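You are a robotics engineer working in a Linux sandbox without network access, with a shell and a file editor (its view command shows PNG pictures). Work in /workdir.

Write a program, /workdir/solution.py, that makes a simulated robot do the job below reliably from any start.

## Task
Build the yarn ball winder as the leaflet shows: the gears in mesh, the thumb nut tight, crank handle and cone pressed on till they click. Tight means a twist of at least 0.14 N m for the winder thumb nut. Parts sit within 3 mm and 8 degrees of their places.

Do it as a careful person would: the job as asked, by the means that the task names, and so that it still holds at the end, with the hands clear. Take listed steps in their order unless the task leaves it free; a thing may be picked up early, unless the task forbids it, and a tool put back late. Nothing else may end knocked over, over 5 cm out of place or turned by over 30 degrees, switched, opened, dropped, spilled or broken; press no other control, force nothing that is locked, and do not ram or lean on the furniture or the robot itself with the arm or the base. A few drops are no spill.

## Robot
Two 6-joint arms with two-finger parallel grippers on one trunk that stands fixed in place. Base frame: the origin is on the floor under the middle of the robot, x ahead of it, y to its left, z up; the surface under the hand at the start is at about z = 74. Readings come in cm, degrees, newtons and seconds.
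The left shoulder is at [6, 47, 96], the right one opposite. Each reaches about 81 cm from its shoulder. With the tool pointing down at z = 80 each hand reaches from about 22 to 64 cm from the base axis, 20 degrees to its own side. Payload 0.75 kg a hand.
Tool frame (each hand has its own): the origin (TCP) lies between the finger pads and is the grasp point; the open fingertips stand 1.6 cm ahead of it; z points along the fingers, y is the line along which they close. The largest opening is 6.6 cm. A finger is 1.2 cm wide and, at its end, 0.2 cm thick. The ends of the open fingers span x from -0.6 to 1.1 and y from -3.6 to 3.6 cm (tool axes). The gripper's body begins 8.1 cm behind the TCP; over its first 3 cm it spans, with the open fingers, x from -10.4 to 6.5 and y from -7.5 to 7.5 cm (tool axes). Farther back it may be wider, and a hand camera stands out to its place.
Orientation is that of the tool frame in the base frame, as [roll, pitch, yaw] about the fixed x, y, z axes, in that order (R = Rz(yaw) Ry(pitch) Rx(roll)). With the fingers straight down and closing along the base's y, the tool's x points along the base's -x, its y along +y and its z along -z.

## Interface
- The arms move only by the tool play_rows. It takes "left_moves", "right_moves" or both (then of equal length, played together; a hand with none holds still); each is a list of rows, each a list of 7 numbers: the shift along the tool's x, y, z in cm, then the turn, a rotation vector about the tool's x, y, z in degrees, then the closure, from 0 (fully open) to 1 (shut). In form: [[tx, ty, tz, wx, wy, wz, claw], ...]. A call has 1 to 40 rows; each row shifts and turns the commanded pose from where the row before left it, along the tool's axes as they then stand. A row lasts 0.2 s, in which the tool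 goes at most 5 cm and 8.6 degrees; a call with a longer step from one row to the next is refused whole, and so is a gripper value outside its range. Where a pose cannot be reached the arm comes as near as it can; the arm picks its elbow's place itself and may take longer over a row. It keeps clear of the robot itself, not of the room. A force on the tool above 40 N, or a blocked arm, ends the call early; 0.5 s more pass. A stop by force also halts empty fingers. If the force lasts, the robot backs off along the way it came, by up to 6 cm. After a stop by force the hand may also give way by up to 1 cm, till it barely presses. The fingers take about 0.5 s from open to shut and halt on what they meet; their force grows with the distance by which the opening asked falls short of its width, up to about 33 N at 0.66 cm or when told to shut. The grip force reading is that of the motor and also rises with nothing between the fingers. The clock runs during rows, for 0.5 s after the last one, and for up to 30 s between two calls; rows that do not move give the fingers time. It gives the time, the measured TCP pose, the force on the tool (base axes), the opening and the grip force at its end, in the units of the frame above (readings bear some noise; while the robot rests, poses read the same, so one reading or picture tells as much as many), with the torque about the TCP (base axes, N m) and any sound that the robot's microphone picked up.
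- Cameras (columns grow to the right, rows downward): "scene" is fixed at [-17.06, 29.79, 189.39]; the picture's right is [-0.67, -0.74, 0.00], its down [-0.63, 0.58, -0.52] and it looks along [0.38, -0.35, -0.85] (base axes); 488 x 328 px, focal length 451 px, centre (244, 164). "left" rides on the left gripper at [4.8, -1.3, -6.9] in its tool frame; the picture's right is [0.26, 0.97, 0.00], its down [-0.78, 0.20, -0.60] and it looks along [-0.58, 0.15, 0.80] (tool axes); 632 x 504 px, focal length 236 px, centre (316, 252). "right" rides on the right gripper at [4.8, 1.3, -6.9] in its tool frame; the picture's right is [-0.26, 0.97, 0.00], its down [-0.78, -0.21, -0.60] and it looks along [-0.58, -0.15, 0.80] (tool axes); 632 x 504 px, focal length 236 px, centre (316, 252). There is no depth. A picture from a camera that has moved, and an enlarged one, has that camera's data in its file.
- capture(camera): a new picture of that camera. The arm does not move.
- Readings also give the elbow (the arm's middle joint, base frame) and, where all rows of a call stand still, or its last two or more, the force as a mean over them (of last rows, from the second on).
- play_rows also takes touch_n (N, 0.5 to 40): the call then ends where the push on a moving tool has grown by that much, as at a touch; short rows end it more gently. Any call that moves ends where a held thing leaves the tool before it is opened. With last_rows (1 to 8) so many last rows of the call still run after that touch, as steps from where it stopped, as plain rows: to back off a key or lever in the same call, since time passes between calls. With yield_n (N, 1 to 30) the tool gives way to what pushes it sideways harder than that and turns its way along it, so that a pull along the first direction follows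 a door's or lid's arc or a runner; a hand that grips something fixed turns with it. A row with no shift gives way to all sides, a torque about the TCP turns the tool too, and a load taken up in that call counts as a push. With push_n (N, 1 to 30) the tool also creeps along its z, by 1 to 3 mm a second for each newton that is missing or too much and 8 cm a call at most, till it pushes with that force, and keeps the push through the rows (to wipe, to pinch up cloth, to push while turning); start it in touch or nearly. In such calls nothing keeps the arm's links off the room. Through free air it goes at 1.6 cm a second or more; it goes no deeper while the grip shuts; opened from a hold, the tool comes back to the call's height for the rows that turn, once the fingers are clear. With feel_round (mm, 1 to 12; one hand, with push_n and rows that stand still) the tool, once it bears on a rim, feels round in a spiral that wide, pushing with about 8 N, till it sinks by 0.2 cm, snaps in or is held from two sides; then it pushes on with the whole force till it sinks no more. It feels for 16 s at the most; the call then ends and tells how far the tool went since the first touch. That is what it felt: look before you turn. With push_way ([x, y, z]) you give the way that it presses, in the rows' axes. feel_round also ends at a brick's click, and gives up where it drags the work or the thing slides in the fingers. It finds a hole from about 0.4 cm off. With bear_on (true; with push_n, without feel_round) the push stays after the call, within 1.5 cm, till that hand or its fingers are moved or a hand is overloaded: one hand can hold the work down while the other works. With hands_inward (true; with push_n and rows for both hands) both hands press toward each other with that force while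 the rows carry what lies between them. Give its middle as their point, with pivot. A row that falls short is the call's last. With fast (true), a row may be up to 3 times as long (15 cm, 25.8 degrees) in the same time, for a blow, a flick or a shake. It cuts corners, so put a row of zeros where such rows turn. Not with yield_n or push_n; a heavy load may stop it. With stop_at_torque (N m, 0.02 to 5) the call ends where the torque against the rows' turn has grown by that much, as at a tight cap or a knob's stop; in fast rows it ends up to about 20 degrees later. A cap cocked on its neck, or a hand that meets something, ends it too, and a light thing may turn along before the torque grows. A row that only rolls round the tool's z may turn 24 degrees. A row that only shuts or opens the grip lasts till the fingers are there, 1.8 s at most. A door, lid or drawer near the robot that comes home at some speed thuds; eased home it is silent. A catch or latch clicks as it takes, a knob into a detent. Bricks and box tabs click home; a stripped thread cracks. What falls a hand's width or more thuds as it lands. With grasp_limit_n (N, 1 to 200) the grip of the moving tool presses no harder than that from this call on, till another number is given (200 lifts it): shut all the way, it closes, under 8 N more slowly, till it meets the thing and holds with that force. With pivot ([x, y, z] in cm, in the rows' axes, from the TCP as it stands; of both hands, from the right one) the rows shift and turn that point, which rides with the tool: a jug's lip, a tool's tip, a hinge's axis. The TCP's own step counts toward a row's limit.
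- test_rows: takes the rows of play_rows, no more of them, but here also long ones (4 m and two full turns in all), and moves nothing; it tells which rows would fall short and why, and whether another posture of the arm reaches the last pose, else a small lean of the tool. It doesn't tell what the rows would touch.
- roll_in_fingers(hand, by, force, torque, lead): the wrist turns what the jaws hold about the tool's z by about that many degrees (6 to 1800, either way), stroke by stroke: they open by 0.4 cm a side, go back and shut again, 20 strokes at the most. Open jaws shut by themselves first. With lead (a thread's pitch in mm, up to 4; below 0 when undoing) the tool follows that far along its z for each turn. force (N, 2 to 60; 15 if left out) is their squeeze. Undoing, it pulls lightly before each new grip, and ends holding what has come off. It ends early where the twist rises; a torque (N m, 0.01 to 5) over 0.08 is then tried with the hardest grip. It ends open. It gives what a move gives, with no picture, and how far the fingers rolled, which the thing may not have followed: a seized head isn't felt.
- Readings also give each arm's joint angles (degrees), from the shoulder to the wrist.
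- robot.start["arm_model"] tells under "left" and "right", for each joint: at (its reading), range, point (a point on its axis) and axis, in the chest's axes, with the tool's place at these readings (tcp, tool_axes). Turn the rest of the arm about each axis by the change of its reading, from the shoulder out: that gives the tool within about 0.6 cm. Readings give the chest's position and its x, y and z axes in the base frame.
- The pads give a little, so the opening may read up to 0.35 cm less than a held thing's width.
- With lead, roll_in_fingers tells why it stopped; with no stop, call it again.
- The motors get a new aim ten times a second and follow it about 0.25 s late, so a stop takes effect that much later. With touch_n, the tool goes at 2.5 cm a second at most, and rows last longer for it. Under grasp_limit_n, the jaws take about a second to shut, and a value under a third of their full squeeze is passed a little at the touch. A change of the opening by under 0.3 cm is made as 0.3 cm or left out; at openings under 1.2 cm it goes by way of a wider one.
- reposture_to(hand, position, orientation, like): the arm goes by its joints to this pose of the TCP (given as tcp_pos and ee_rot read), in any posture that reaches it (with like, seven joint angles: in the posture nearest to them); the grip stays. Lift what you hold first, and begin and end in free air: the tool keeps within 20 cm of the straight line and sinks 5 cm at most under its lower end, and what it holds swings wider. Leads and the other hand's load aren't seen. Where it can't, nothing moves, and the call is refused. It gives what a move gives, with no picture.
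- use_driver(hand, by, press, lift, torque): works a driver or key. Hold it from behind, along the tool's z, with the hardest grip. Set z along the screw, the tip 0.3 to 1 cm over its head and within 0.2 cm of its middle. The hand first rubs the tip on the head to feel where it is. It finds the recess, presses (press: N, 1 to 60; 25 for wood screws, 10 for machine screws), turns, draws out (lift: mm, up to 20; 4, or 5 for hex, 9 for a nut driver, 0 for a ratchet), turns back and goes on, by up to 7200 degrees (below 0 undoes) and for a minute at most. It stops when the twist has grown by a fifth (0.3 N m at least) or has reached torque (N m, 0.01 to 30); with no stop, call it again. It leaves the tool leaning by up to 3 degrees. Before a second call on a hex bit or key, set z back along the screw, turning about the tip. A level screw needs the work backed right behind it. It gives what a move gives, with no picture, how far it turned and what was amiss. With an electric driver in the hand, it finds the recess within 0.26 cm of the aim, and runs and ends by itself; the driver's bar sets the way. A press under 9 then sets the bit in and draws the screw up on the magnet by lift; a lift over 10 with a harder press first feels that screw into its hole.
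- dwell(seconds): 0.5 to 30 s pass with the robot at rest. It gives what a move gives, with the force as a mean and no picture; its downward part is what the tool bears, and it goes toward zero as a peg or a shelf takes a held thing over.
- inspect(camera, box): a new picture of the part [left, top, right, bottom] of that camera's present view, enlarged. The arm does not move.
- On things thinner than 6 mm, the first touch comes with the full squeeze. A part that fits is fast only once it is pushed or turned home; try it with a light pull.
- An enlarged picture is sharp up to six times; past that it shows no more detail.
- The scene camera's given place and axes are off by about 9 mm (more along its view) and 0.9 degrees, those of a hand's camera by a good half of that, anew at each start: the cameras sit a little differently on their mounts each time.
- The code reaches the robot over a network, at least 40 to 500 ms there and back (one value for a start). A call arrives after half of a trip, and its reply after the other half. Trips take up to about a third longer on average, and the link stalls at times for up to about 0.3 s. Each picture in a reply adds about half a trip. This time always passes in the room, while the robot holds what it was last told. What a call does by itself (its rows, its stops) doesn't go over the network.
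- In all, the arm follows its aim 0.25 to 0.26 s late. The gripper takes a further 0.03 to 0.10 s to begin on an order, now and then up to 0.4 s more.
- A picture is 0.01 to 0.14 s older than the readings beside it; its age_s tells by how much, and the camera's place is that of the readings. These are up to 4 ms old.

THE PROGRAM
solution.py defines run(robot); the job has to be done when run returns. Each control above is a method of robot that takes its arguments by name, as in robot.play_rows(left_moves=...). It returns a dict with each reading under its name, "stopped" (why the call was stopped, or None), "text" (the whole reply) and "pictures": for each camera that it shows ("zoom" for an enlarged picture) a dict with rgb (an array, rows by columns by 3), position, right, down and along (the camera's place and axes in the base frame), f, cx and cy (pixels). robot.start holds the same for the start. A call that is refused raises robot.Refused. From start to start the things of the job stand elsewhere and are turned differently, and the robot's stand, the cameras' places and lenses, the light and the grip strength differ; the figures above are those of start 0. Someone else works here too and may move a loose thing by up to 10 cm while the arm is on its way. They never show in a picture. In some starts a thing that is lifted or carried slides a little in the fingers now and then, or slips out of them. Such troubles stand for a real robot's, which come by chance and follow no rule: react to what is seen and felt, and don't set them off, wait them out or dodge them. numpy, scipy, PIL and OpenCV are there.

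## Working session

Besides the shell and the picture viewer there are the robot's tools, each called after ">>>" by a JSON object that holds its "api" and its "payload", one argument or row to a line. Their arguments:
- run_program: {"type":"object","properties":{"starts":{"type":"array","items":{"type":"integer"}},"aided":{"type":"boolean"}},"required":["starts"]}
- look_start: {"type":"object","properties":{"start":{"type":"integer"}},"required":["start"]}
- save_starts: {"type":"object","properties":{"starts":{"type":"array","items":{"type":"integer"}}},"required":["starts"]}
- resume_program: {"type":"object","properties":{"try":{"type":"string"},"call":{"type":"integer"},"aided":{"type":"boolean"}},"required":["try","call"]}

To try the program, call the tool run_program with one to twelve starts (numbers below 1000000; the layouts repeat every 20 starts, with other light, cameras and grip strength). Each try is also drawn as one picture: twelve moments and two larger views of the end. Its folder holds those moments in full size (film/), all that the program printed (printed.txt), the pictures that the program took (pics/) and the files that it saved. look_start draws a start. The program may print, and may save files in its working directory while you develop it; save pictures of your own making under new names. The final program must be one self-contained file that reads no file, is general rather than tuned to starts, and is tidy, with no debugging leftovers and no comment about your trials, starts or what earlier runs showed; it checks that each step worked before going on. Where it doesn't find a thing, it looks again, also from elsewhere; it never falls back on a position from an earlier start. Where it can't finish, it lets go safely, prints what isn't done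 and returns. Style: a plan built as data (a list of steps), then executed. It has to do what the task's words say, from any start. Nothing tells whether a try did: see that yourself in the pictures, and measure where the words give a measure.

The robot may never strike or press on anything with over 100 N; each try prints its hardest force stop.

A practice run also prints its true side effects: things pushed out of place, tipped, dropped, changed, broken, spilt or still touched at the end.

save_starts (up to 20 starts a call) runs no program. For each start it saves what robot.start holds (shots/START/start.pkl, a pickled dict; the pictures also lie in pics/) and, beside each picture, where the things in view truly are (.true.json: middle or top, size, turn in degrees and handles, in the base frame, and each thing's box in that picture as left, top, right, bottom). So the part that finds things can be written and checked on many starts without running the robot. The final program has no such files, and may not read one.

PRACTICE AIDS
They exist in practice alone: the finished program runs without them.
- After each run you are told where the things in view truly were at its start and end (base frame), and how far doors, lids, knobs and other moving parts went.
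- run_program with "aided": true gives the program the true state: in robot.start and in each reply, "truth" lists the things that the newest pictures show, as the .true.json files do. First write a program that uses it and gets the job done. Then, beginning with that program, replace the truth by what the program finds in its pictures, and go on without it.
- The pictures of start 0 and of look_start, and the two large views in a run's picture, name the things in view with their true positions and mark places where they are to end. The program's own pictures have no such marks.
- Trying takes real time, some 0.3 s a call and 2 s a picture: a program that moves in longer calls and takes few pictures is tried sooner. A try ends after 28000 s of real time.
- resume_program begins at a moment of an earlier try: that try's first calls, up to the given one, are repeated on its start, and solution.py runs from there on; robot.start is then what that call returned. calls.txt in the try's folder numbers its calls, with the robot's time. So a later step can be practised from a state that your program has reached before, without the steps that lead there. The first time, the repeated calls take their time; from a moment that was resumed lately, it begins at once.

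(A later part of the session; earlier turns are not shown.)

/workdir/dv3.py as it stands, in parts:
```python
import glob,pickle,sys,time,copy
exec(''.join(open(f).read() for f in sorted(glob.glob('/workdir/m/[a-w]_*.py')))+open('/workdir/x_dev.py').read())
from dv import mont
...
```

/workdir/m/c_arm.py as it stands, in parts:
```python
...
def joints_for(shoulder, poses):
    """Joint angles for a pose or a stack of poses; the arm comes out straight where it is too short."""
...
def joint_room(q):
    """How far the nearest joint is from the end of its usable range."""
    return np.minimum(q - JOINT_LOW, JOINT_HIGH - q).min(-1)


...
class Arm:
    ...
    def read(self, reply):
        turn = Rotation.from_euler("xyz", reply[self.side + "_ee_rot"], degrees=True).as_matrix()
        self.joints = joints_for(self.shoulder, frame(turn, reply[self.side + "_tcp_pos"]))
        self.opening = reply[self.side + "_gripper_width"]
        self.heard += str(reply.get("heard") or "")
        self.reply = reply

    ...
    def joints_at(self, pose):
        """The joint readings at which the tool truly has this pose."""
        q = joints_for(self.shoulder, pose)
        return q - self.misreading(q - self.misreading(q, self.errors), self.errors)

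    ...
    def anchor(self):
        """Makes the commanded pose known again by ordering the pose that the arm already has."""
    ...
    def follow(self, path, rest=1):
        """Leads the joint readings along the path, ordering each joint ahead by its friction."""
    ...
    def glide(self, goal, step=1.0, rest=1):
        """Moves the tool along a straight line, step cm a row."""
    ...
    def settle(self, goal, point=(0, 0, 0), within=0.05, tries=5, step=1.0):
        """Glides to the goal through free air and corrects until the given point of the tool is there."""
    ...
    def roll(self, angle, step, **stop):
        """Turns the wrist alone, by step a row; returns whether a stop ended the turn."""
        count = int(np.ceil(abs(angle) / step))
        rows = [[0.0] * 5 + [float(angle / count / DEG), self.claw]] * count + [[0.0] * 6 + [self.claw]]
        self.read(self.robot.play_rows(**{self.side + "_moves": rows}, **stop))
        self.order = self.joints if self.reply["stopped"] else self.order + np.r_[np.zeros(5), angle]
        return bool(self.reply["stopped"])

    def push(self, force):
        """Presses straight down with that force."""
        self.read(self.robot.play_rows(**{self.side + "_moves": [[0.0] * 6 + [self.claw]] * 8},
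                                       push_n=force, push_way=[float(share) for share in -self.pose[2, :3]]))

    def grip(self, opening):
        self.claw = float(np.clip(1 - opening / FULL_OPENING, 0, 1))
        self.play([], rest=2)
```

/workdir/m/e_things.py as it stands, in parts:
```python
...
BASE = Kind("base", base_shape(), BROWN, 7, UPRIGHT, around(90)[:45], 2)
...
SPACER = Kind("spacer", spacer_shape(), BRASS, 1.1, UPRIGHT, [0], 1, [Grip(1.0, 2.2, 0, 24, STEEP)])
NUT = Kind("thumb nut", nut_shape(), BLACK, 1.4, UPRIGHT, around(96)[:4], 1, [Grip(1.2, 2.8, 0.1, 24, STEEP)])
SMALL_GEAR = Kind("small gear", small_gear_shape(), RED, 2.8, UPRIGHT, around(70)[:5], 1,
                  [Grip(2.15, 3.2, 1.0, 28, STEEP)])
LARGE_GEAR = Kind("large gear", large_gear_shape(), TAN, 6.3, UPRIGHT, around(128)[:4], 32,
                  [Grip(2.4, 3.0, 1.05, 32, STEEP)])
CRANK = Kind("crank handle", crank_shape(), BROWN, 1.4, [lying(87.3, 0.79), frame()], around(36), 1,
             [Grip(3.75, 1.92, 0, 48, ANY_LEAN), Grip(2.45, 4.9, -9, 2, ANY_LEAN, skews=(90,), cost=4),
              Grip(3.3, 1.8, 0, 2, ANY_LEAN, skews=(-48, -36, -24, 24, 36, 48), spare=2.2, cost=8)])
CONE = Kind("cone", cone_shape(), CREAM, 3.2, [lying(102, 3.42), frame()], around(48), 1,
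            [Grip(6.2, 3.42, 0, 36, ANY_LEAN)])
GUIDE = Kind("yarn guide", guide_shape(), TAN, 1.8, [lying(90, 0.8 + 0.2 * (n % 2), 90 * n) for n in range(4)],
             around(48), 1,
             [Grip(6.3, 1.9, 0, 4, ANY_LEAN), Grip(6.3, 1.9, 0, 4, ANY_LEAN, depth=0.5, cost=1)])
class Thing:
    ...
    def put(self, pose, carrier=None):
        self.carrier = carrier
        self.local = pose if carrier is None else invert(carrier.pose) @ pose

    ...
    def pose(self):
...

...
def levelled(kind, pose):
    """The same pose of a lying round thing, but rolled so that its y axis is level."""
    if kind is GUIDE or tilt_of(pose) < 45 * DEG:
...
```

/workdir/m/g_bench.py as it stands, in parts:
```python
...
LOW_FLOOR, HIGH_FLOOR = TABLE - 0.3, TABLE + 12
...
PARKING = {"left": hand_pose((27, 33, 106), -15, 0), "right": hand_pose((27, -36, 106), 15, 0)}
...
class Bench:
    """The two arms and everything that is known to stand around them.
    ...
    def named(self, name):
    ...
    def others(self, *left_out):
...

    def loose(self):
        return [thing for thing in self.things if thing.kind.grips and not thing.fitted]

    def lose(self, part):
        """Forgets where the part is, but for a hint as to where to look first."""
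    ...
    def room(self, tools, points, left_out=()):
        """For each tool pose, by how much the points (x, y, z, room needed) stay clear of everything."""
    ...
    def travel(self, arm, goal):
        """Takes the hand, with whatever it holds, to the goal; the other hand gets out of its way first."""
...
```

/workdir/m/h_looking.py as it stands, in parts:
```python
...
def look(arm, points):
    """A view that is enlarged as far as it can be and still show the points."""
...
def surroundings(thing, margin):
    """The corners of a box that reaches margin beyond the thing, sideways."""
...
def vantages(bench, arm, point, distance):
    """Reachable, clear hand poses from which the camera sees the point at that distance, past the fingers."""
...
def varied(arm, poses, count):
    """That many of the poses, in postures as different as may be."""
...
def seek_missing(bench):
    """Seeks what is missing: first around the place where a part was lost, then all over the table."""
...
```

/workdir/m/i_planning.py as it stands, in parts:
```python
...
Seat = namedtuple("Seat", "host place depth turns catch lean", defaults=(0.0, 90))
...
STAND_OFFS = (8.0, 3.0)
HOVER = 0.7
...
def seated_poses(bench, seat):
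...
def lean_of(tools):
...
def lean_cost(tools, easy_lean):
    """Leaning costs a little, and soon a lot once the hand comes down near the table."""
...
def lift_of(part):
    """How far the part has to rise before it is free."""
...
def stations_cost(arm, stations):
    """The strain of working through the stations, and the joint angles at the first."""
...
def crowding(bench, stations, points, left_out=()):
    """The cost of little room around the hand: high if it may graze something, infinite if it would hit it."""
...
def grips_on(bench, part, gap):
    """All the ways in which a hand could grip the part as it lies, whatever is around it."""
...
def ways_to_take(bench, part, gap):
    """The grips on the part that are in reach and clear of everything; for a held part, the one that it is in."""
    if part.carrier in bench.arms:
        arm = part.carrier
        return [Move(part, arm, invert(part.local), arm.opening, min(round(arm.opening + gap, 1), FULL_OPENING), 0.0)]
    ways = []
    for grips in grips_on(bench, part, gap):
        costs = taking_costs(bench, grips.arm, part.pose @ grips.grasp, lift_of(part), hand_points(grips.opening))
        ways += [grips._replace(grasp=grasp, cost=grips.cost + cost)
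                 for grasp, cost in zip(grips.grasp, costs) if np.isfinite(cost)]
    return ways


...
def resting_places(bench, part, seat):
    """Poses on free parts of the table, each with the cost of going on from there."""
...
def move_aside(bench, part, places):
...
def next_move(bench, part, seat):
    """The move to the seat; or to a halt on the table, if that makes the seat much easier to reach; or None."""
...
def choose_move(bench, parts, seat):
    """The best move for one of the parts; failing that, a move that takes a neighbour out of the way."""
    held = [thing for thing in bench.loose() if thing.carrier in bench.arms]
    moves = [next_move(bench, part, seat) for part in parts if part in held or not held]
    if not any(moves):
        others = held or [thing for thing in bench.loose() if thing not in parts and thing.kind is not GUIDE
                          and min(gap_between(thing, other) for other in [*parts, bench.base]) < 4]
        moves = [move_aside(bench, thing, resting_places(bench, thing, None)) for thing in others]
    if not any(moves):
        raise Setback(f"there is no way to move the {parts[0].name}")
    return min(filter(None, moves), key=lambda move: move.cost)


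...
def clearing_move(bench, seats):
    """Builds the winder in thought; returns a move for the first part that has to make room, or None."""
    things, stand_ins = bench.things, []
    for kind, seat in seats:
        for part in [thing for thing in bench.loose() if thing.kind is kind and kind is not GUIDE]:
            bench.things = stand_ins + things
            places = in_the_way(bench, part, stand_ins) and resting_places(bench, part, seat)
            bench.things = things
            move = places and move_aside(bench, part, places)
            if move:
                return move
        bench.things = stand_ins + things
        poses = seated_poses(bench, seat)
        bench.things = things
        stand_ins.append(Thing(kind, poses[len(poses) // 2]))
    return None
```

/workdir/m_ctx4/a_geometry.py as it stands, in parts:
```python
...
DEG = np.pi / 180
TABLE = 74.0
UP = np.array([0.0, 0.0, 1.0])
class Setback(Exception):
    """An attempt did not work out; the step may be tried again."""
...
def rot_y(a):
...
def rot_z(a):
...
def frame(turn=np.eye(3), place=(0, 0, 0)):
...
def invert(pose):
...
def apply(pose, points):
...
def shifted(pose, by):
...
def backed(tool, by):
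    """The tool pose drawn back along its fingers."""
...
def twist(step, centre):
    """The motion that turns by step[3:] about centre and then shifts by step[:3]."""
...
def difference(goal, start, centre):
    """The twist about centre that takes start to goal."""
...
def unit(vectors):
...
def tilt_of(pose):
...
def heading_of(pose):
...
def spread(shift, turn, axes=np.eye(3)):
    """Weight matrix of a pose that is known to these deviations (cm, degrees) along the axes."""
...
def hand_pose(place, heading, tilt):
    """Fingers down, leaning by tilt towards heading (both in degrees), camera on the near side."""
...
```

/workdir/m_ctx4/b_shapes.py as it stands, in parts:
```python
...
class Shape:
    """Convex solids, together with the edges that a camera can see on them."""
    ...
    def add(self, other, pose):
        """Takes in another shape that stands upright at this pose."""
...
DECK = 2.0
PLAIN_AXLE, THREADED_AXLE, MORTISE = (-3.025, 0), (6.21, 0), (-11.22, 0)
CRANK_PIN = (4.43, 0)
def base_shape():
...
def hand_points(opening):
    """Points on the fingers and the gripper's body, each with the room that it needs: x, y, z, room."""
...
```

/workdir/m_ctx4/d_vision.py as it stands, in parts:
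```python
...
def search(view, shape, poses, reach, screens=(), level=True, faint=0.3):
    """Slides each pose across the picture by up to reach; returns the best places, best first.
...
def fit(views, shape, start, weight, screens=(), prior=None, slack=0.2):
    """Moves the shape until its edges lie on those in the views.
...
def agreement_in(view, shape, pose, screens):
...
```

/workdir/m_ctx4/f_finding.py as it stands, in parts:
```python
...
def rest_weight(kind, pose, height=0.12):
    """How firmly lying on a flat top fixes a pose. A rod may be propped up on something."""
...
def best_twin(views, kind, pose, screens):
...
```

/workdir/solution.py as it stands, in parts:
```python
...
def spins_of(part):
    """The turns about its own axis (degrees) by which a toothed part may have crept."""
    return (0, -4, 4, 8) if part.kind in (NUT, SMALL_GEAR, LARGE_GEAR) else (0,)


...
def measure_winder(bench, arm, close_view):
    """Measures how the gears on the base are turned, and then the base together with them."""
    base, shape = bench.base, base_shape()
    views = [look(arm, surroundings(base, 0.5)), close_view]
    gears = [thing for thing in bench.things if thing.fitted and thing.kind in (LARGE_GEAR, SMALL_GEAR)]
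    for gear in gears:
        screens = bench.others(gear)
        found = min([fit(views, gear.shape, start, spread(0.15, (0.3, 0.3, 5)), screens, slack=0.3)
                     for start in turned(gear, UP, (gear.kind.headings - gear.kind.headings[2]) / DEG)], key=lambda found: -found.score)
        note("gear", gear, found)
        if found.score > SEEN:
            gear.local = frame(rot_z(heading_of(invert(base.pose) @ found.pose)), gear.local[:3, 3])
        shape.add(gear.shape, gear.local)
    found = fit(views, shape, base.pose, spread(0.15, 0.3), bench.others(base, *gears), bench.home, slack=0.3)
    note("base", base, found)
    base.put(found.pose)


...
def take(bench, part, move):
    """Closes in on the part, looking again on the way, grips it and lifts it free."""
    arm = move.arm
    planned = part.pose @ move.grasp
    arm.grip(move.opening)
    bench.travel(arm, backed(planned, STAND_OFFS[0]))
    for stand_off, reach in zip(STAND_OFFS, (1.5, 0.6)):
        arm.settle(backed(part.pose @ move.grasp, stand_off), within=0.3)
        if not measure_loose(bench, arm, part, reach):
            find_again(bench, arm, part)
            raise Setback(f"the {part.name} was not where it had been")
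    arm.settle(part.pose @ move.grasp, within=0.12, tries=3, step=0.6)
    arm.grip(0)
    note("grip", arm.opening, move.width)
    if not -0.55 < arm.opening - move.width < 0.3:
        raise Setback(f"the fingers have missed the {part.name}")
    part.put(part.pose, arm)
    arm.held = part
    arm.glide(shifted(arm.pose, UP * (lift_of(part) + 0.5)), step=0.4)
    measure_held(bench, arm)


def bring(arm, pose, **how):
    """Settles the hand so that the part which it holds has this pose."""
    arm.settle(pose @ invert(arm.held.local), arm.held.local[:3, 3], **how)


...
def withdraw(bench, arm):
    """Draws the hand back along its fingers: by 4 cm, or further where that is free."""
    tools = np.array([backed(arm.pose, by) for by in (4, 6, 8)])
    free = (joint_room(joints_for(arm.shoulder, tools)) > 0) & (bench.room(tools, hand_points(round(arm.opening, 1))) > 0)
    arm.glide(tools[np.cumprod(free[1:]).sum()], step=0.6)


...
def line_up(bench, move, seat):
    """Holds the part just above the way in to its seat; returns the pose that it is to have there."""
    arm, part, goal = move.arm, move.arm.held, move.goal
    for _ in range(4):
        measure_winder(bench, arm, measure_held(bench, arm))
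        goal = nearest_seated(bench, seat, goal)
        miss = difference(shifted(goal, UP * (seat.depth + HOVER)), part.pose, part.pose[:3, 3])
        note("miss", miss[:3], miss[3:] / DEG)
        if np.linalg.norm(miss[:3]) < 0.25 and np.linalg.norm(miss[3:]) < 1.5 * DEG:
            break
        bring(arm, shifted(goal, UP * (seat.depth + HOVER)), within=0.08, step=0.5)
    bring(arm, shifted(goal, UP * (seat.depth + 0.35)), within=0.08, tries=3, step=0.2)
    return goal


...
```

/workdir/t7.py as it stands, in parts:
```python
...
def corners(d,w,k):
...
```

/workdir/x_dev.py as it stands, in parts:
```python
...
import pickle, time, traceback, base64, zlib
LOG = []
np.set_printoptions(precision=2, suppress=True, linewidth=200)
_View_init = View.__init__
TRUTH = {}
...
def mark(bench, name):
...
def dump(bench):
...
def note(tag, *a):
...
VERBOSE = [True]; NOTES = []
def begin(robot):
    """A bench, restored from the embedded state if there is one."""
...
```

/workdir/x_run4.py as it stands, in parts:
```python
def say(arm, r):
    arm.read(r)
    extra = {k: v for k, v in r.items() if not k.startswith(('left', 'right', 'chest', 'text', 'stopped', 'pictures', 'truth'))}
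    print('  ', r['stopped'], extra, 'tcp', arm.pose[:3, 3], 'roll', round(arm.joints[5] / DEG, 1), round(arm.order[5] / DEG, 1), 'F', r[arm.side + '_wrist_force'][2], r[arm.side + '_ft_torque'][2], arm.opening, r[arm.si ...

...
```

```bash
cd /workdir && cat > m/j_handling.py <<'E'


# ---------------------------------------------------------------- measuring close up

SEEN, FAINTLY_SEEN = 0.36, 0.28


def turned(part, turns):
    """The part's pose turned about its middle by each of the rotation vectors (degrees)."""
    return [twist(np.r_[0, 0, 0, turn * DEG], part.middle) @ part.pose for turn in turns]


def spins_of(part):
    """The turns about its own axis (degrees) by which a toothed part may have crept."""
    return (0, -4, 4, 8) if part.kind in (NUT, SMALL_GEAR, LARGE_GEAR) else (0,)


def best_fit(views, kind, starts, weight, screens):
    fits = [fit(views, kind.shape, start, weight, screens, slack=0.3) for start in starts]
    best = max(fits, key=lambda found: found.score)
    return best._replace(pose=best_twin(views, kind, best.pose, screens))


def measure_loose(bench, part, reach):
    """Measures a part that should lie within reach of its known place."""
    view, screens = look(bench.arm, surroundings(part, reach)), bench.others(part)
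    angles = np.arange(-12, 13, 4)
    if part.kind in (SPACER, CRANK, CONE) and tilt_of(part.pose) < 45 * DEG:
        angles = [0]
    elif part.kind is CRANK:
        angles = np.r_[angles, angles + 180]
    starts = [part.pose] + search(view, part.shape, turned(part, np.outer(angles, UP)), reach, screens)[:3]
    found = best_fit([view], part.kind, starts, rest_weight(part.kind, part.pose, 0.4), screens)
    note("loose", part, found)
    if found.score < SEEN:
        bench.lose(part)
        raise Setback(f"the {part.name} is not where it was")
    part.put(levelled(part.kind, found.pose))


def measure_held(bench):
    """Measures how the part sits in the fingers, where it may have slid or swung; returns the view."""
    arm, part = bench.arm, bench.arm.held
    view, closing = look(arm, surroundings(part, 1.3)), arm.pose[:3, 1]
    across, askew = np.cross(part.pose[:3, 2], closing), np.arcsin(part.pose[:3, 2] @ closing) / DEG
    straighter = np.linspace(0, -askew, int(abs(askew) / 6) + 1) if abs(askew) < 60 else [0]
    against_pads = np.r_[0, 0, 0, across] / (0.7 * DEG if abs(askew) < 6 else 4 * DEG)
    fits = []
    for swings, reach, enough in ((range(-18, 19, 6), 0.8, 0.5), (range(-64, 65, 8), 1.8, 0)):
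        turns = [swing * closing + angle * unit(across) for swing in swings for angle in straighter]
        poses = [pose @ frame(rot_z(spin * DEG)) for pose in turned(part, turns) for spin in spins_of(part)]
        starts = [part.pose] + search(view, part.shape, poses, reach, level=False)[:3]
        fits.append(best_fit([view], part.kind, starts, spread(0.3, 5) + np.outer(against_pads, against_pads),
                             bench.others(part)))
        if fits[-1].score > enough:
            break
    found = fits[-1] if fits[-1].score > fits[0].score + 0.08 else fits[0]
    note("held", part, found)
    if found.score > FAINTLY_SEEN:
        part.put(found.pose, arm)
    return view


def measure_winder(bench, close_view):
    """Measures how the gears on the base are turned, and then the base together with them."""
    base, whole = bench.base, base_shape()
    views = [look(bench.arm, surroundings(base, 0.5)), close_view]
    gears = [thing for thing in bench.things if thing.fitted and thing.kind in (LARGE_GEAR, SMALL_GEAR)]
    for gear in gears:
        riders = [thing for thing in bench.things if thing.carrier is gear and thing.kind is CRANK]
        shape = Shape().add(gear.shape, frame())
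        for rider in riders:
            shape.add(rider.shape, rider.local)
        starts = turned(gear, np.outer(gear.kind.headings - gear.kind.headings[2], UP) / DEG)
        found = best_fit(views, gear.kind._replace(shape=shape), starts, spread(0.15, (0.3, 0.3, 5)),
                         bench.others(gear, *riders))
        note("gear", gear, found)
        if found.score > SEEN and found.count > 30:
            gear.local = frame(rot_z(heading_of(invert(base.pose) @ found.pose)), gear.local[:3, 3])
        whole.add(gear.shape, gear.local)
    found = fit(views, whole, base.pose, spread(0.15, 0.3), bench.others(base, *gears), bench.home, slack=0.3)
    note("base", base, found)
    base.put(found.pose)


def put_on_seat(bench, part, height):
    """Notes that the part stands on the axis of its seat at that height."""
    host = bench.named(part.seat.host.name)[0]
    turn = rot_z(heading_of(invert(host.pose) @ part.pose))
    part.put(host.pose @ frame(turn, part.seat.place + height * UP), host)


def height_over_seat(bench, part):
    """Measures how far above its place a part on the winder is, from elsewhere if need be."""
    arm, seat, screens = bench.arm, part.seat, bench.others(part)
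    put_on_seat(bench, part, seat.catch)
    for vantage in [None, *varied(arm, vantages(bench, arm, part.middle, 18), 2)]:
        if vantage is not None:
            bench.travel(arm, vantage)
        view = look(arm, surroundings(part, 1.5))
        measure_winder(bench, view)
        starts = [part.pose @ frame(rot_z(spin * DEG), (0, 0, height - seat.catch))
                  for height in np.arange(0, seat.depth, 0.1) for spin in spins_of(part)]
        starts.sort(key=lambda pose: -agreement_in(view, part.shape, pose, screens).sum())
        found = best_fit([view], part.kind, starts[:5], spread((0.05, 0.05, 0.5), (1, 1, 5)), screens)
        height = found.pose[2, 3] - part.pose[2, 3] + seat.catch
        note("over", part, found, height)
        if found.score > SEEN:
            part.put(found.pose)
            put_on_seat(bench, part, height)
            return height
    bench.lose(part)
    raise Setback(f"the {part.name} is not on the winder")


# ---------------------------------------------------------------- taking and leaving parts

EMPTY = 0.7


def take(bench, move):
    """Closes in on the part, looking again on the way, grips it and lifts it free."""
    arm, part = move.arm, move.part
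    planned = part.pose @ move.grasp
    bench.travel(arm, backed(planned, STAND_OFFS[0]))
    arm.grip(move.opening)
    for stand_off, reach in zip(STAND_OFFS, (1.5, 0.6)):
        arm.settle(backed(part.pose @ move.grasp, stand_off), within=0.3)
        measure_loose(bench, part, reach)
        drift = difference(part.pose @ move.grasp, planned, planned[:3, 3])
        if np.linalg.norm(drift[:3]) > 1.2 or np.linalg.norm(drift[3:]) > 10 * DEG:
            raise Setback(f"the {part.name} lies otherwise than it did")
    tool = part.pose @ move.grasp
    arm.settle(tool, within=0.12, tries=3, step=0.6)
    note("arrive", arm.pose[:3, 3] - tool[:3, 3])
    if np.linalg.norm((arm.pose - tool)[:3, 3]) > 0.7:
        raise Setback(f"the fingers are held up near the {part.name}")
    arm.grip(0)
    note("grip", arm.opening, move.width)
    if not max(move.width - 0.6, EMPTY) < arm.opening < move.opening - 0.25:
        raise Setback(f"the fingers have missed the {part.name}")
    part.put(part.pose, arm)
    arm.held = part
    lift_free(arm)
    measure_held(bench)


def lift_free(arm):
    arm.glide(shifted(arm.pose, UP * (lift_of(arm.held) + 0.5)), step=0.4)
    arm.held.seat = None


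def bring(arm, pose, **how):
    """Settles the hand so that the part which it holds has this pose."""
    arm.settle(pose @ invert(arm.held.local), arm.held.local[:3, 3], **how)


def let_go(arm, opening):
    arm.follow([arm.joints])
    arm.held.put(arm.held.pose)
    arm.held = None
    arm.grip(opening)


def withdraw(bench):
    """Draws the hand back along its fingers: by 4 cm, or further where that is free."""
    arm = bench.arm
    tools = np.array([backed(arm.pose, by) for by in (4, 6, 8)])
    free = bench.room(tools, hand_points(round(arm.opening, 1))) > 0
    free &= joint_room(joints_for(arm.shoulder, tools)) > 0
    arm.glide(tools[np.cumprod(free[1:]).sum()], step=0.6)


def set_down(bench, move):
    """Puts the held part on the table."""
    arm, part = move.arm, move.part
    above = shifted(move.goal, UP * (0.6 + HOVER))
    bench.travel(arm, above @ invert(part.local))
    measure_held(bench)
    bring(arm, above, within=0.2)
    arm.glide(shifted(move.goal, -0.3 * UP) @ invert(part.local), step=0.25)
    note("down", part.pose[:3, 3] - move.goal[:3, 3], difference(part.pose, move.goal, part.middle)[3:] / DEG)
    let_go(arm, move.opening)
    part.put(move.goal)
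    withdraw(bench)
    measure_loose(bench, part, 1.0)


def goal_in_view(bench, move):
    """Measures the held part and the winder in the same picture; returns the seated pose nearest to the move's."""
    measure_winder(bench, measure_held(bench))
    return max(seated_poses(bench, move.seat), key=lambda pose: np.trace(pose[:3, :3].T @ move.goal[:3, :3]))


def line_up(bench, move):
    """Holds the part just above the way in to its seat; returns the pose that it is to have there."""
    arm, part, depth = move.arm, move.part, move.seat.depth
    bench.travel(arm, shifted(move.goal, UP * (depth + HOVER)) @ invert(part.local))
    for _ in range(4):
        goal = goal_in_view(bench, move)
        miss = difference(shifted(goal, UP * (depth + HOVER)), part.pose, part.pose[:3, 3])
        note("miss", miss[:3], miss[3:] / DEG)
        if np.linalg.norm(miss[:3]) < 0.25 and np.linalg.norm(miss[3:]) < 1.5 * DEG:
            break
        bring(arm, shifted(goal, UP * (depth + HOVER)), within=0.08, step=0.5)
    bring(arm, shifted(goal, UP * (depth + 0.35)), within=0.08, tries=3, step=0.2)
    note("lined", part.pose[:3, 3] - goal[:3, 3])
    return goal


def insert(bench, move):
    """Lowers the held part on to its seat in stages, as far as it slides by itself, and lets go of it."""
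    arm, part, seat = move.arm, move.part, move.seat
    goal = line_up(bench, move)
    part.seat, arm.heard = seat, ""
    for height in [seat.depth - 0.8] * (seat.depth - 0.8 > seat.catch) + [seat.catch - 0.2]:
        arm.glide(shifted(goal, UP * height) @ invert(part.local), step=0.2)
        goal = goal_in_view(bench, move)
        expected = max(height, seat.catch)
        note("lower", height, part.pose[:3, 3] - goal[:3, 3], difference(part.pose, goal, goal[:3, 3])[3:] / DEG, arm.reply[arm.side + "_wrist_force"])
        if part.pose[2, 3] - goal[2, 3] > expected + min(0.45, 0.65 * (seat.depth - expected)):
            raise Setback(f"the {part.name} does not slide on")
    let_go(arm, move.opening)
    withdraw(bench)


def perform(bench, move):
    """Does the next half of a move: the taking, or, with the part in hand, the leaving."""
    note("move", move.part, move.arm.side, "held" if move.arm.held else "take", "seat" if move.seat else "table", round(lean_of(move.part.pose @ move.grasp)), round(lean_of(move.goal @ move.grasp)), float(move.cost), float(move.opening), move.part.middle, move.goal[:3, 3], round(tilt_of(move.goal) / DEG))
    if move.arm.held is None:
        take(bench, move)
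    elif move.seat:
        insert(bench, move)
    else:
        set_down(bench, move)


def put_on(bench, kind, seat):
    """Sees to it that a part of this kind stands on the seat, as far down as it slides by itself; returns it."""
    for _ in range(12):
        if bench.lost or not bench.loose(kind):
            seek_missing(bench)
        parts = bench.loose(kind)
        if not parts:
            raise Setback(f"the {kind.name} is nowhere to be seen")
        for part in parts:
            if part.seat is seat and height_over_seat(bench, part) < seat.catch + 0.3:
                return part
        perform(bench, choose_move(bench, parts, seat))
    raise Setback(f"the {kind.name} does not get to its place")


def recover(bench):
    """Gets the hand free after a setback. It keeps a part that it still holds."""
    arm, part = bench.arm, bench.arm.held
    arm.anchor()
    low = arm.pose[2, 3] < HIGH_FLOOR + 5
    if part:
        arm.grip(0)
        if arm.opening > EMPTY:
            return lift_free(arm) if low else None
        let_go(arm, 3)
        if not part.seat:
            bench.lose(part)
    elif arm.claw == 1:
        arm.grip(arm.opening + 1)
    if low:
        withdraw(bench)
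E
cat > m/k_fastening.py <<'E'


# ---------------------------------------------------------------- fastening

NUT_OPENING = 3.8
NUT_TORQUE = 0.28
ROLL_STIFFNESS = 0.15 / DEG
FINGERTIP = np.array([0.35, 0, 1.6])


def over_nut(arm, nut, roll):
    """The upright tool pose in which the wrist, at this roll, turns about the nut's axis."""
    tool = frame(rot_y(np.pi), nut.pose[:3, 3] + 2.05 * UP)
    return tool @ frame(rot_z(roll - arm.joints_at(tool)[5]))


def clear_stroke(bench, nut):
    """The first and last roll of the longest stroke in which the hand touches nothing."""
    rolls = np.arange(-150, 151, 10) * DEG
    clear = bench.room(np.array([over_nut(bench.arm, nut, roll) for roll in rolls]), hand_points(NUT_OPENING),
                       [nut, *bench.named(LARGE_GEAR.name)]) > 0.3
    stretches = np.split(np.arange(len(rolls)), np.flatnonzero(np.diff(clear)) + 1)
    longest = max(stretches, key=lambda stretch: clear[stretch].sum())
    return rolls[longest[0]], rolls[longest[-1]]


def holds_torque(arm):
    """Turns on, a little at a time; returns whether the twist rises well above that of a tight nut."""
    for _ in range(14):
        arm.roll(2.5 * DEG, 1.3 * DEG)
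        by_lag = (arm.order[5] - arm.joints[5]) * ROLL_STIFFNESS
        by_motor = arm.reply[arm.side + "_ft_torque"][2]
        note("torque", by_lag, by_motor, arm.joints[5] / DEG)
        if min(by_lag, by_motor) > 0.7 * NUT_TORQUE and by_lag + by_motor > 2 * NUT_TORQUE:
            return True
    return False


def screw_down(bench, nut):
    """Runs the nut down its thread stroke by stroke, and tightens it."""
    arm, height, stopped = bench.arm, nut.local[2, 3] - nut.seat.place[2], False
    first, last = clear_stroke(bench, nut)
    for _ in range(int(9 * 2 * np.pi / (last - first + 0.1)) + 3):
        tool = over_nut(arm, nut, first)
        if np.linalg.norm((arm.pose - tool)[:3, 3]) > 1:
            bench.travel(arm, backed(tool, 3))
            arm.grip(NUT_OPENING)
        arm.settle(tool, within=0.1, tries=3, step=0.6)
        arm.grip(0)
        if abs(arm.opening - 2.7) > 0.4:
            raise Setback("the fingers have missed the thumb nut")
        if height > nut.seat.catch - 0.15:
            arm.glide(shifted(arm.pose, -0.15 * UP))
        tight = (stopped or height < 0.05) and holds_torque(arm)
        stopped = not tight and arm.roll(last - arm.joints[5], 8 * DEG, stop_at_torque=0.1)
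        note("stroke", height, tight, stopped, arm.joints[5] / DEG, arm.opening)
        arm.grip(NUT_OPENING)
        if stopped:
            arm.anchor()
        if tight:
            return withdraw(bench)
        arm.roll(first - arm.joints[5], 22 * DEG)
        height = height_over_seat(bench, nut)
    raise Setback("the thumb nut does not come tight")


def top_of(part):
    return apply(part.pose, UP * part.shape.corners[:, 2].max())


def pressing_way(bench, part):
    """The arm that can best press on top of the part, and its pose with the shut fingertips at the origin."""
    hands = np.array([hand_pose((0, 0, 0), heading, tilt) @ frame(place=-FINGERTIP)
                      for heading in range(-180, 180, 15) for tilt in range(-32, 33, 8)])
    stations = [shifted(hands, top_of(part) + by * UP) for by in (-0.3, 3)]
    costs = crowding(bench, stations, hand_points(0), [part]) + lean_cost(hands, 15)
    costs = np.array([costs + stations_cost(arm, stations)[0] for arm in bench.arms])
    if not np.isfinite(costs.min()):
        raise Setback(f"no hand can press on the {part.name}")
    arm, hand = np.unravel_index(costs.argmin(), costs.shape)
    return bench.arms[arm], hands[hand]


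def has_clicked(bench):
    return any(word in arm.heard for arm in bench.arms for word in ("snap", "click"))


def press_home(bench, part):
    """Presses on top of the part with the shut fingertips, harder and harder, till it clicks."""
    arm, hand = pressing_way(bench, part)
    bench.travel(arm, shifted(hand, top_of(part) + 3 * UP))
    height_over_seat(bench, part)
    bench.travel(arm, shifted(hand, top_of(part) + 3 * UP))
    arm.grip(0)
    arm.settle(shifted(hand, top_of(part) + 0.5 * UP), FINGERTIP, within=0.1, tries=3)
    arm.glide(shifted(hand, top_of(part) - 0.2 * UP), step=0.2)
    for force in (8, 12, 15, 18, 21, 24, 27, 30, 30):
        arm.push(force)
        off = apply(arm.pose, FINGERTIP) - top_of(part)
        note("push", force, off, arm.heard, arm.reply["stopped"])
        if has_clicked(bench) or arm.reply["stopped"] or off[2] < -1.2:
            break
    arm.anchor()
    arm.glide(shifted(hand, top_of(part) + 5 * UP), step=0.6)
    arm.grip(4)
    if not has_clicked(bench):
        raise Setback(f"the {part.name} has not clicked")
E
cat > m/l_steps.py <<'E'


# ---------------------------------------------------------------- the steps

def make_room(bench):
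    """Moves aside the parts that lie on the base, or that the growing winder would touch or shut in."""
    for _ in range(10):
        if bench.lost:
            seek_missing(bench)
        move = clearing_move(bench, [step.arguments for step in PLAN if step.arguments])
        if move is None:
            return
        perform(bench, move)


def confirm(bench, part):
    """Counts the part as fitted if it is seen to be all the way down."""
    if height_over_seat(bench, part) > 0.3:
        raise Setback(f"the {part.name} stands too high")
    put_on_seat(bench, part, 0)
    part.fitted = True


def slide_on(bench, kind, seat):
    part = put_on(bench, kind, seat)
    put_on_seat(bench, part, 0)
    part.fitted = True


def screw_on(bench, kind, seat):
    nut = put_on(bench, kind, seat)
    screw_down(bench, nut)
    confirm(bench, nut)


def press_on(bench, kind, seat):
    part = put_on(bench, kind, seat)
    if not has_clicked(bench):
        press_home(bench, part)
    confirm(bench, part)


def clear_hands(bench):
    """Puts down whatever is still held, and takes both hands away."""
    arm, part = bench.arm, bench.arm.held
    if part:
        move = move_aside(bench, part, resting_places(bench, part, None))
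        if move:
            set_down(bench, move)
        else:
            drop = TABLE - apply(part.pose, part.shape.corners)[:, 2].min()
            arm.glide(shifted(arm.pose, drop * UP), step=0.3)
            let_go(arm, arm.opening + 1)
            withdraw(bench)
    bench.travel(arm, PARKING[arm.side])
E
cat > m/w_plan.py <<'E'


# ---------------------------------------------------------------- the plan

Step = namedtuple("Step", "title action arguments", defaults=((),))

PLAN = [
    Step("find the base and the parts", survey),
    Step("make room around the base", make_room),
    Step("spacer on the plain axle", slide_on, (SPACER, Seat(BASE, (*PLAIN_AXLE, DECK), 4.17, any_turn))),
    Step("spacer on the threaded axle", slide_on, (SPACER, Seat(BASE, (*THREADED_AXLE, DECK), 5.1, any_turn))),
    Step("large gear on the threaded axle", slide_on,
         (LARGE_GEAR, Seat(BASE, (*THREADED_AXLE, DECK + 1), 4.1, pin_outwards))),
    Step("small gear on the plain axle, in mesh", slide_on,
         (SMALL_GEAR, Seat(BASE, (*PLAIN_AXLE, DECK + 1), 3.17, in_mesh))),
    Step("thumb nut screwed on tight", screw_on,
         (NUT, Seat(BASE, (*THREADED_AXLE, DECK + 3.87), 1.23, any_turn, catch=0.83, lean=0))),
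    Step("crank handle pressed on to the large gear's pin", press_on,
         (CRANK, Seat(LARGE_GEAR, (*CRANK_PIN, 1.2), 2.2, any_turn, catch=0.12))),
    Step("cone pressed on to the small gear", press_on,
         (CONE, Seat(SMALL_GEAR, (0, 0, 2.15), 1.85, any_turn, catch=0.2))),
    Step("yarn guide in its slot", slide_on, (GUIDE, Seat(BASE, (*MORTISE, DECK), 1.6, either_way))),
]
LAST_STEP = Step("hands clear", clear_hands)
TRIES = 8


def carry_out(bench, step, after_setback=False):
    """Does the step, trying again after each setback; returns whether it got done."""
    for _ in range(TRIES):
        try:
            if after_setback:
                recover(bench)
            step.action(bench, *step.arguments)
            return True
        except (Setback, bench.robot.Refused, np.linalg.LinAlgError) as setback:
            print(f"{step.title}: {setback}")
            note("SETBACK", str(setback)[:150])
            after_setback = True
    return False


def run(robot):
    bench = Bench(robot)
    left = list(PLAN)
    while left and carry_out(bench, left[0]):
        left.pop(0)
    if not carry_out(bench, LAST_STEP, after_setback=bool(left)):
        left.append(LAST_STEP)
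    print("Not done: " + "; ".join(step.title for step in left) if left else "The winder is built.")
E
python - <<'E'
p='/workdir/m/g_bench.py'; s=open(p).read()
s=s.replace('''    def loose(self):
        return [thing for thing in self.things if thing.kind.grips and not thing.fitted]''','''    def loose(self, kind=None):
        return [thing for thing in self.things if thing.kind.grips and not thing.fitted and kind in (None, thing.kind)]''')
open(p,'w').write(s)
p='/workdir/m/i_planning.py'; s=open(p).read()
s=s.replace('''    ways = []
    for grips in grips_on(bench, part, gap):''','''    ways = []
    for grips in () if bench.arm.held else grips_on(bench, part, gap):''')
s=s.replace('''    held = [thing for thing in bench.loose() if thing.carrier in bench.arms]
    moves = [next_move(bench, part, seat) for part in parts if part in held or not held]''','''    held = [bench.arm.held] if bench.arm.held else []
    moves = [next_move(bench, part, seat) for part in parts if part in held or not held]''')
s=s.replace("for part in [thing for thing in bench.loose() if thing.kind is kind and kind is not GUIDE]:","for part in bench.loose(kind) if kind is not GUIDE else ():")
open(p,'w').write(s)
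p='/workdir/x_dev.py'; s=open(p).read()
s=s.replace("LOG = []\n","LOG = []\nSEATS = [step.arguments for step in PLAN if step.arguments]\n",1)
open(p,'w').write(s)
E
cat > x_main.py <<'E'

def run(robot):
    bench = begin(robot); VERBOSE[0] = False
    first = globals().get('FIRST', 0); t0 = time.time(); left = list(PLAN[first:globals().get('UNTIL', 99)])
    import io, contextlib
    out = io.StringIO()
    try:
        with contextlib.redirect_stdout(out):
            while left:
                mark(bench, f"s{PLAN.index(left[0])}"); note("STEP", left[0].title)
                if not carry_out(bench, left[0], after_setback=bool(globals().get('SETBACK')) and left[0] is PLAN[first]): break
                left.pop(0)
            mark(bench, 'end')
            carry_out(bench, LAST_STEP, after_setback=bool(left))
    except Exception:
        traceback.print_exc(file=__import__('sys').stdout, limit=-3)
    print(out.getvalue()[:600], 'LEFT', len(left), 'calls', bench.robot.calls, 'views', len(LOG), 'cpu', round(time.process_time()))
    dump(bench)
E
sort -n /tmp/a.txt /tmp/b.txt
```

```text
8 spa:R0/0(0.7) spa:R0/0(0.9) lar:R0/0(0.3) sma:R8/8(0.7) thu:R0/0(0.2) cra:L8/8_R47/40^R0/0(0.2) con:R51/52^R0/0(0.2) yar:L32/32(2.6) 59s
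9 [crank L39/22_] spa:R8/8(0.9) spa:L24/24^R0/0(0.6) lar:R0/0(0.4) sma:R8/8(0.6) thu:R0/0(0.7) cra:L41/46^R0/0(0.2) con:R51/52^R8/8(0.4) yar:L24/24(2.3) 74s
12 spa:R0/0(0.6) spa:R0/0(0.7) lar:R0/0(0.5) sma:R24/24(2.2) thu:R0/0(0.1) cra:R9/9_R41/46^R0/0(0.2) con:R51/52^R0/0(0.1) yar:L58/32_R50/40(3.8) 56s
13 spa:R8/8(0.9) spa:R0/0(0.6) lar:R0/0(0.3) sma:R8/8(0.6) thu:R0/0(0.2) cra:R11/11_R41/46^R0/0(0.3) con:R51/52^R8/8(0.4) yar:L24/24(2.0) 57s
```

```bash
cd /workdir && ls && wc -l m/*.py && cat build.sh; sort -n /tmp/a.txt /tmp/b.txt | head -100
```

```text
__pycache__
armfit.py
base1.pkl
base2.pkl
build.sh
cal.pkl
calib.py
dv.py
dv2.py
dv3.py
fing.pkl
m
m_ctx4
map.py
mkres.py
mont.py
parts0.py
pics
runs
shots
solution.py
src
start0
t1.py
t10.py
t11.py
t12.py
t13.py
t14.py
t15.py
t16.py
t17.py
t18.py
t2.py
t20.py
t21.py
t22.py
t22b.py
t23.py
t24.py
t25.py
t25b.py
t25c.py
t26.py
t27.py
t28.py
t3.py
t4.py
t5.py
t6.py
t7.py
t8.py
t9.py
tab.py
tq.py
tr.py
v
worlds.pkl
x_dev.py
x_main.py
x_run1.py
x_run2.py
x_run3.py
x_run4.py
x_run5.py
x_run6.py
x_run7.py
x_run8.py
x_run9.py
x_state.py
x_survey.py
  118 m/a_geometry.py
  235 m/b_shapes.py
  189 m/c_arm.py
  162 m/d_vision.py
  106 m/e_things.py
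  207 m/f_finding.py
  109 m/g_bench.py
  161 m/h_looking.py
  279 m/i_planning.py
  268 m/j_handling.py
  107 m/k_fastening.py
   55 m/l_steps.py
   50 m/w_plan.py
 2046 total
#!/bin/bash
# usage: build.sh [extra files...]  -> solution.py
cd /workdir && cat m/[a-w]_*.py "$@" > solution.py && python -m py_compile solution.py
8 spa:R0/0(0.7) spa:R0/0(0.9) lar:R0/0(0.3) sma:R8/8(0.7) thu:R0/0(0.2) cra:L8/8_R47/40^R0/0(0.2) con:R51/52^R0/0(0.2) yar:L32/32(2.6) 59s
9 [crank L39/22_] spa:R8/8(0.9) spa:L24/24^R0/0(0.6) lar:R0/0(0.4) sma:R8/8(0.6) thu:R0/0(0.7) cra:L41/46^R0/0(0.2) con:R51/52^R8/8(0.4) yar:L24/24(2.3) 74s
12 spa:R0/0(0.6) spa:R0/0(0.7) lar:R0/0(0.5) sma:R24/24(2.2) thu:R0/0(0.1) cra:R9/9_R41/46^R0/0(0.2) con:R51/52^R0/0(0.1) yar:L58/32_R50/40(3.8) 56s
13 spa:R8/8(0.9) spa:R0/0(0.6) lar:R0/0(0.3) sma:R8/8(0.6) thu:R0/0(0.2) cra:R11/11_R41/46^R0/0(0.3) con:R51/52^R8/8(0.4) yar:L24/24(2.0) 57s
```

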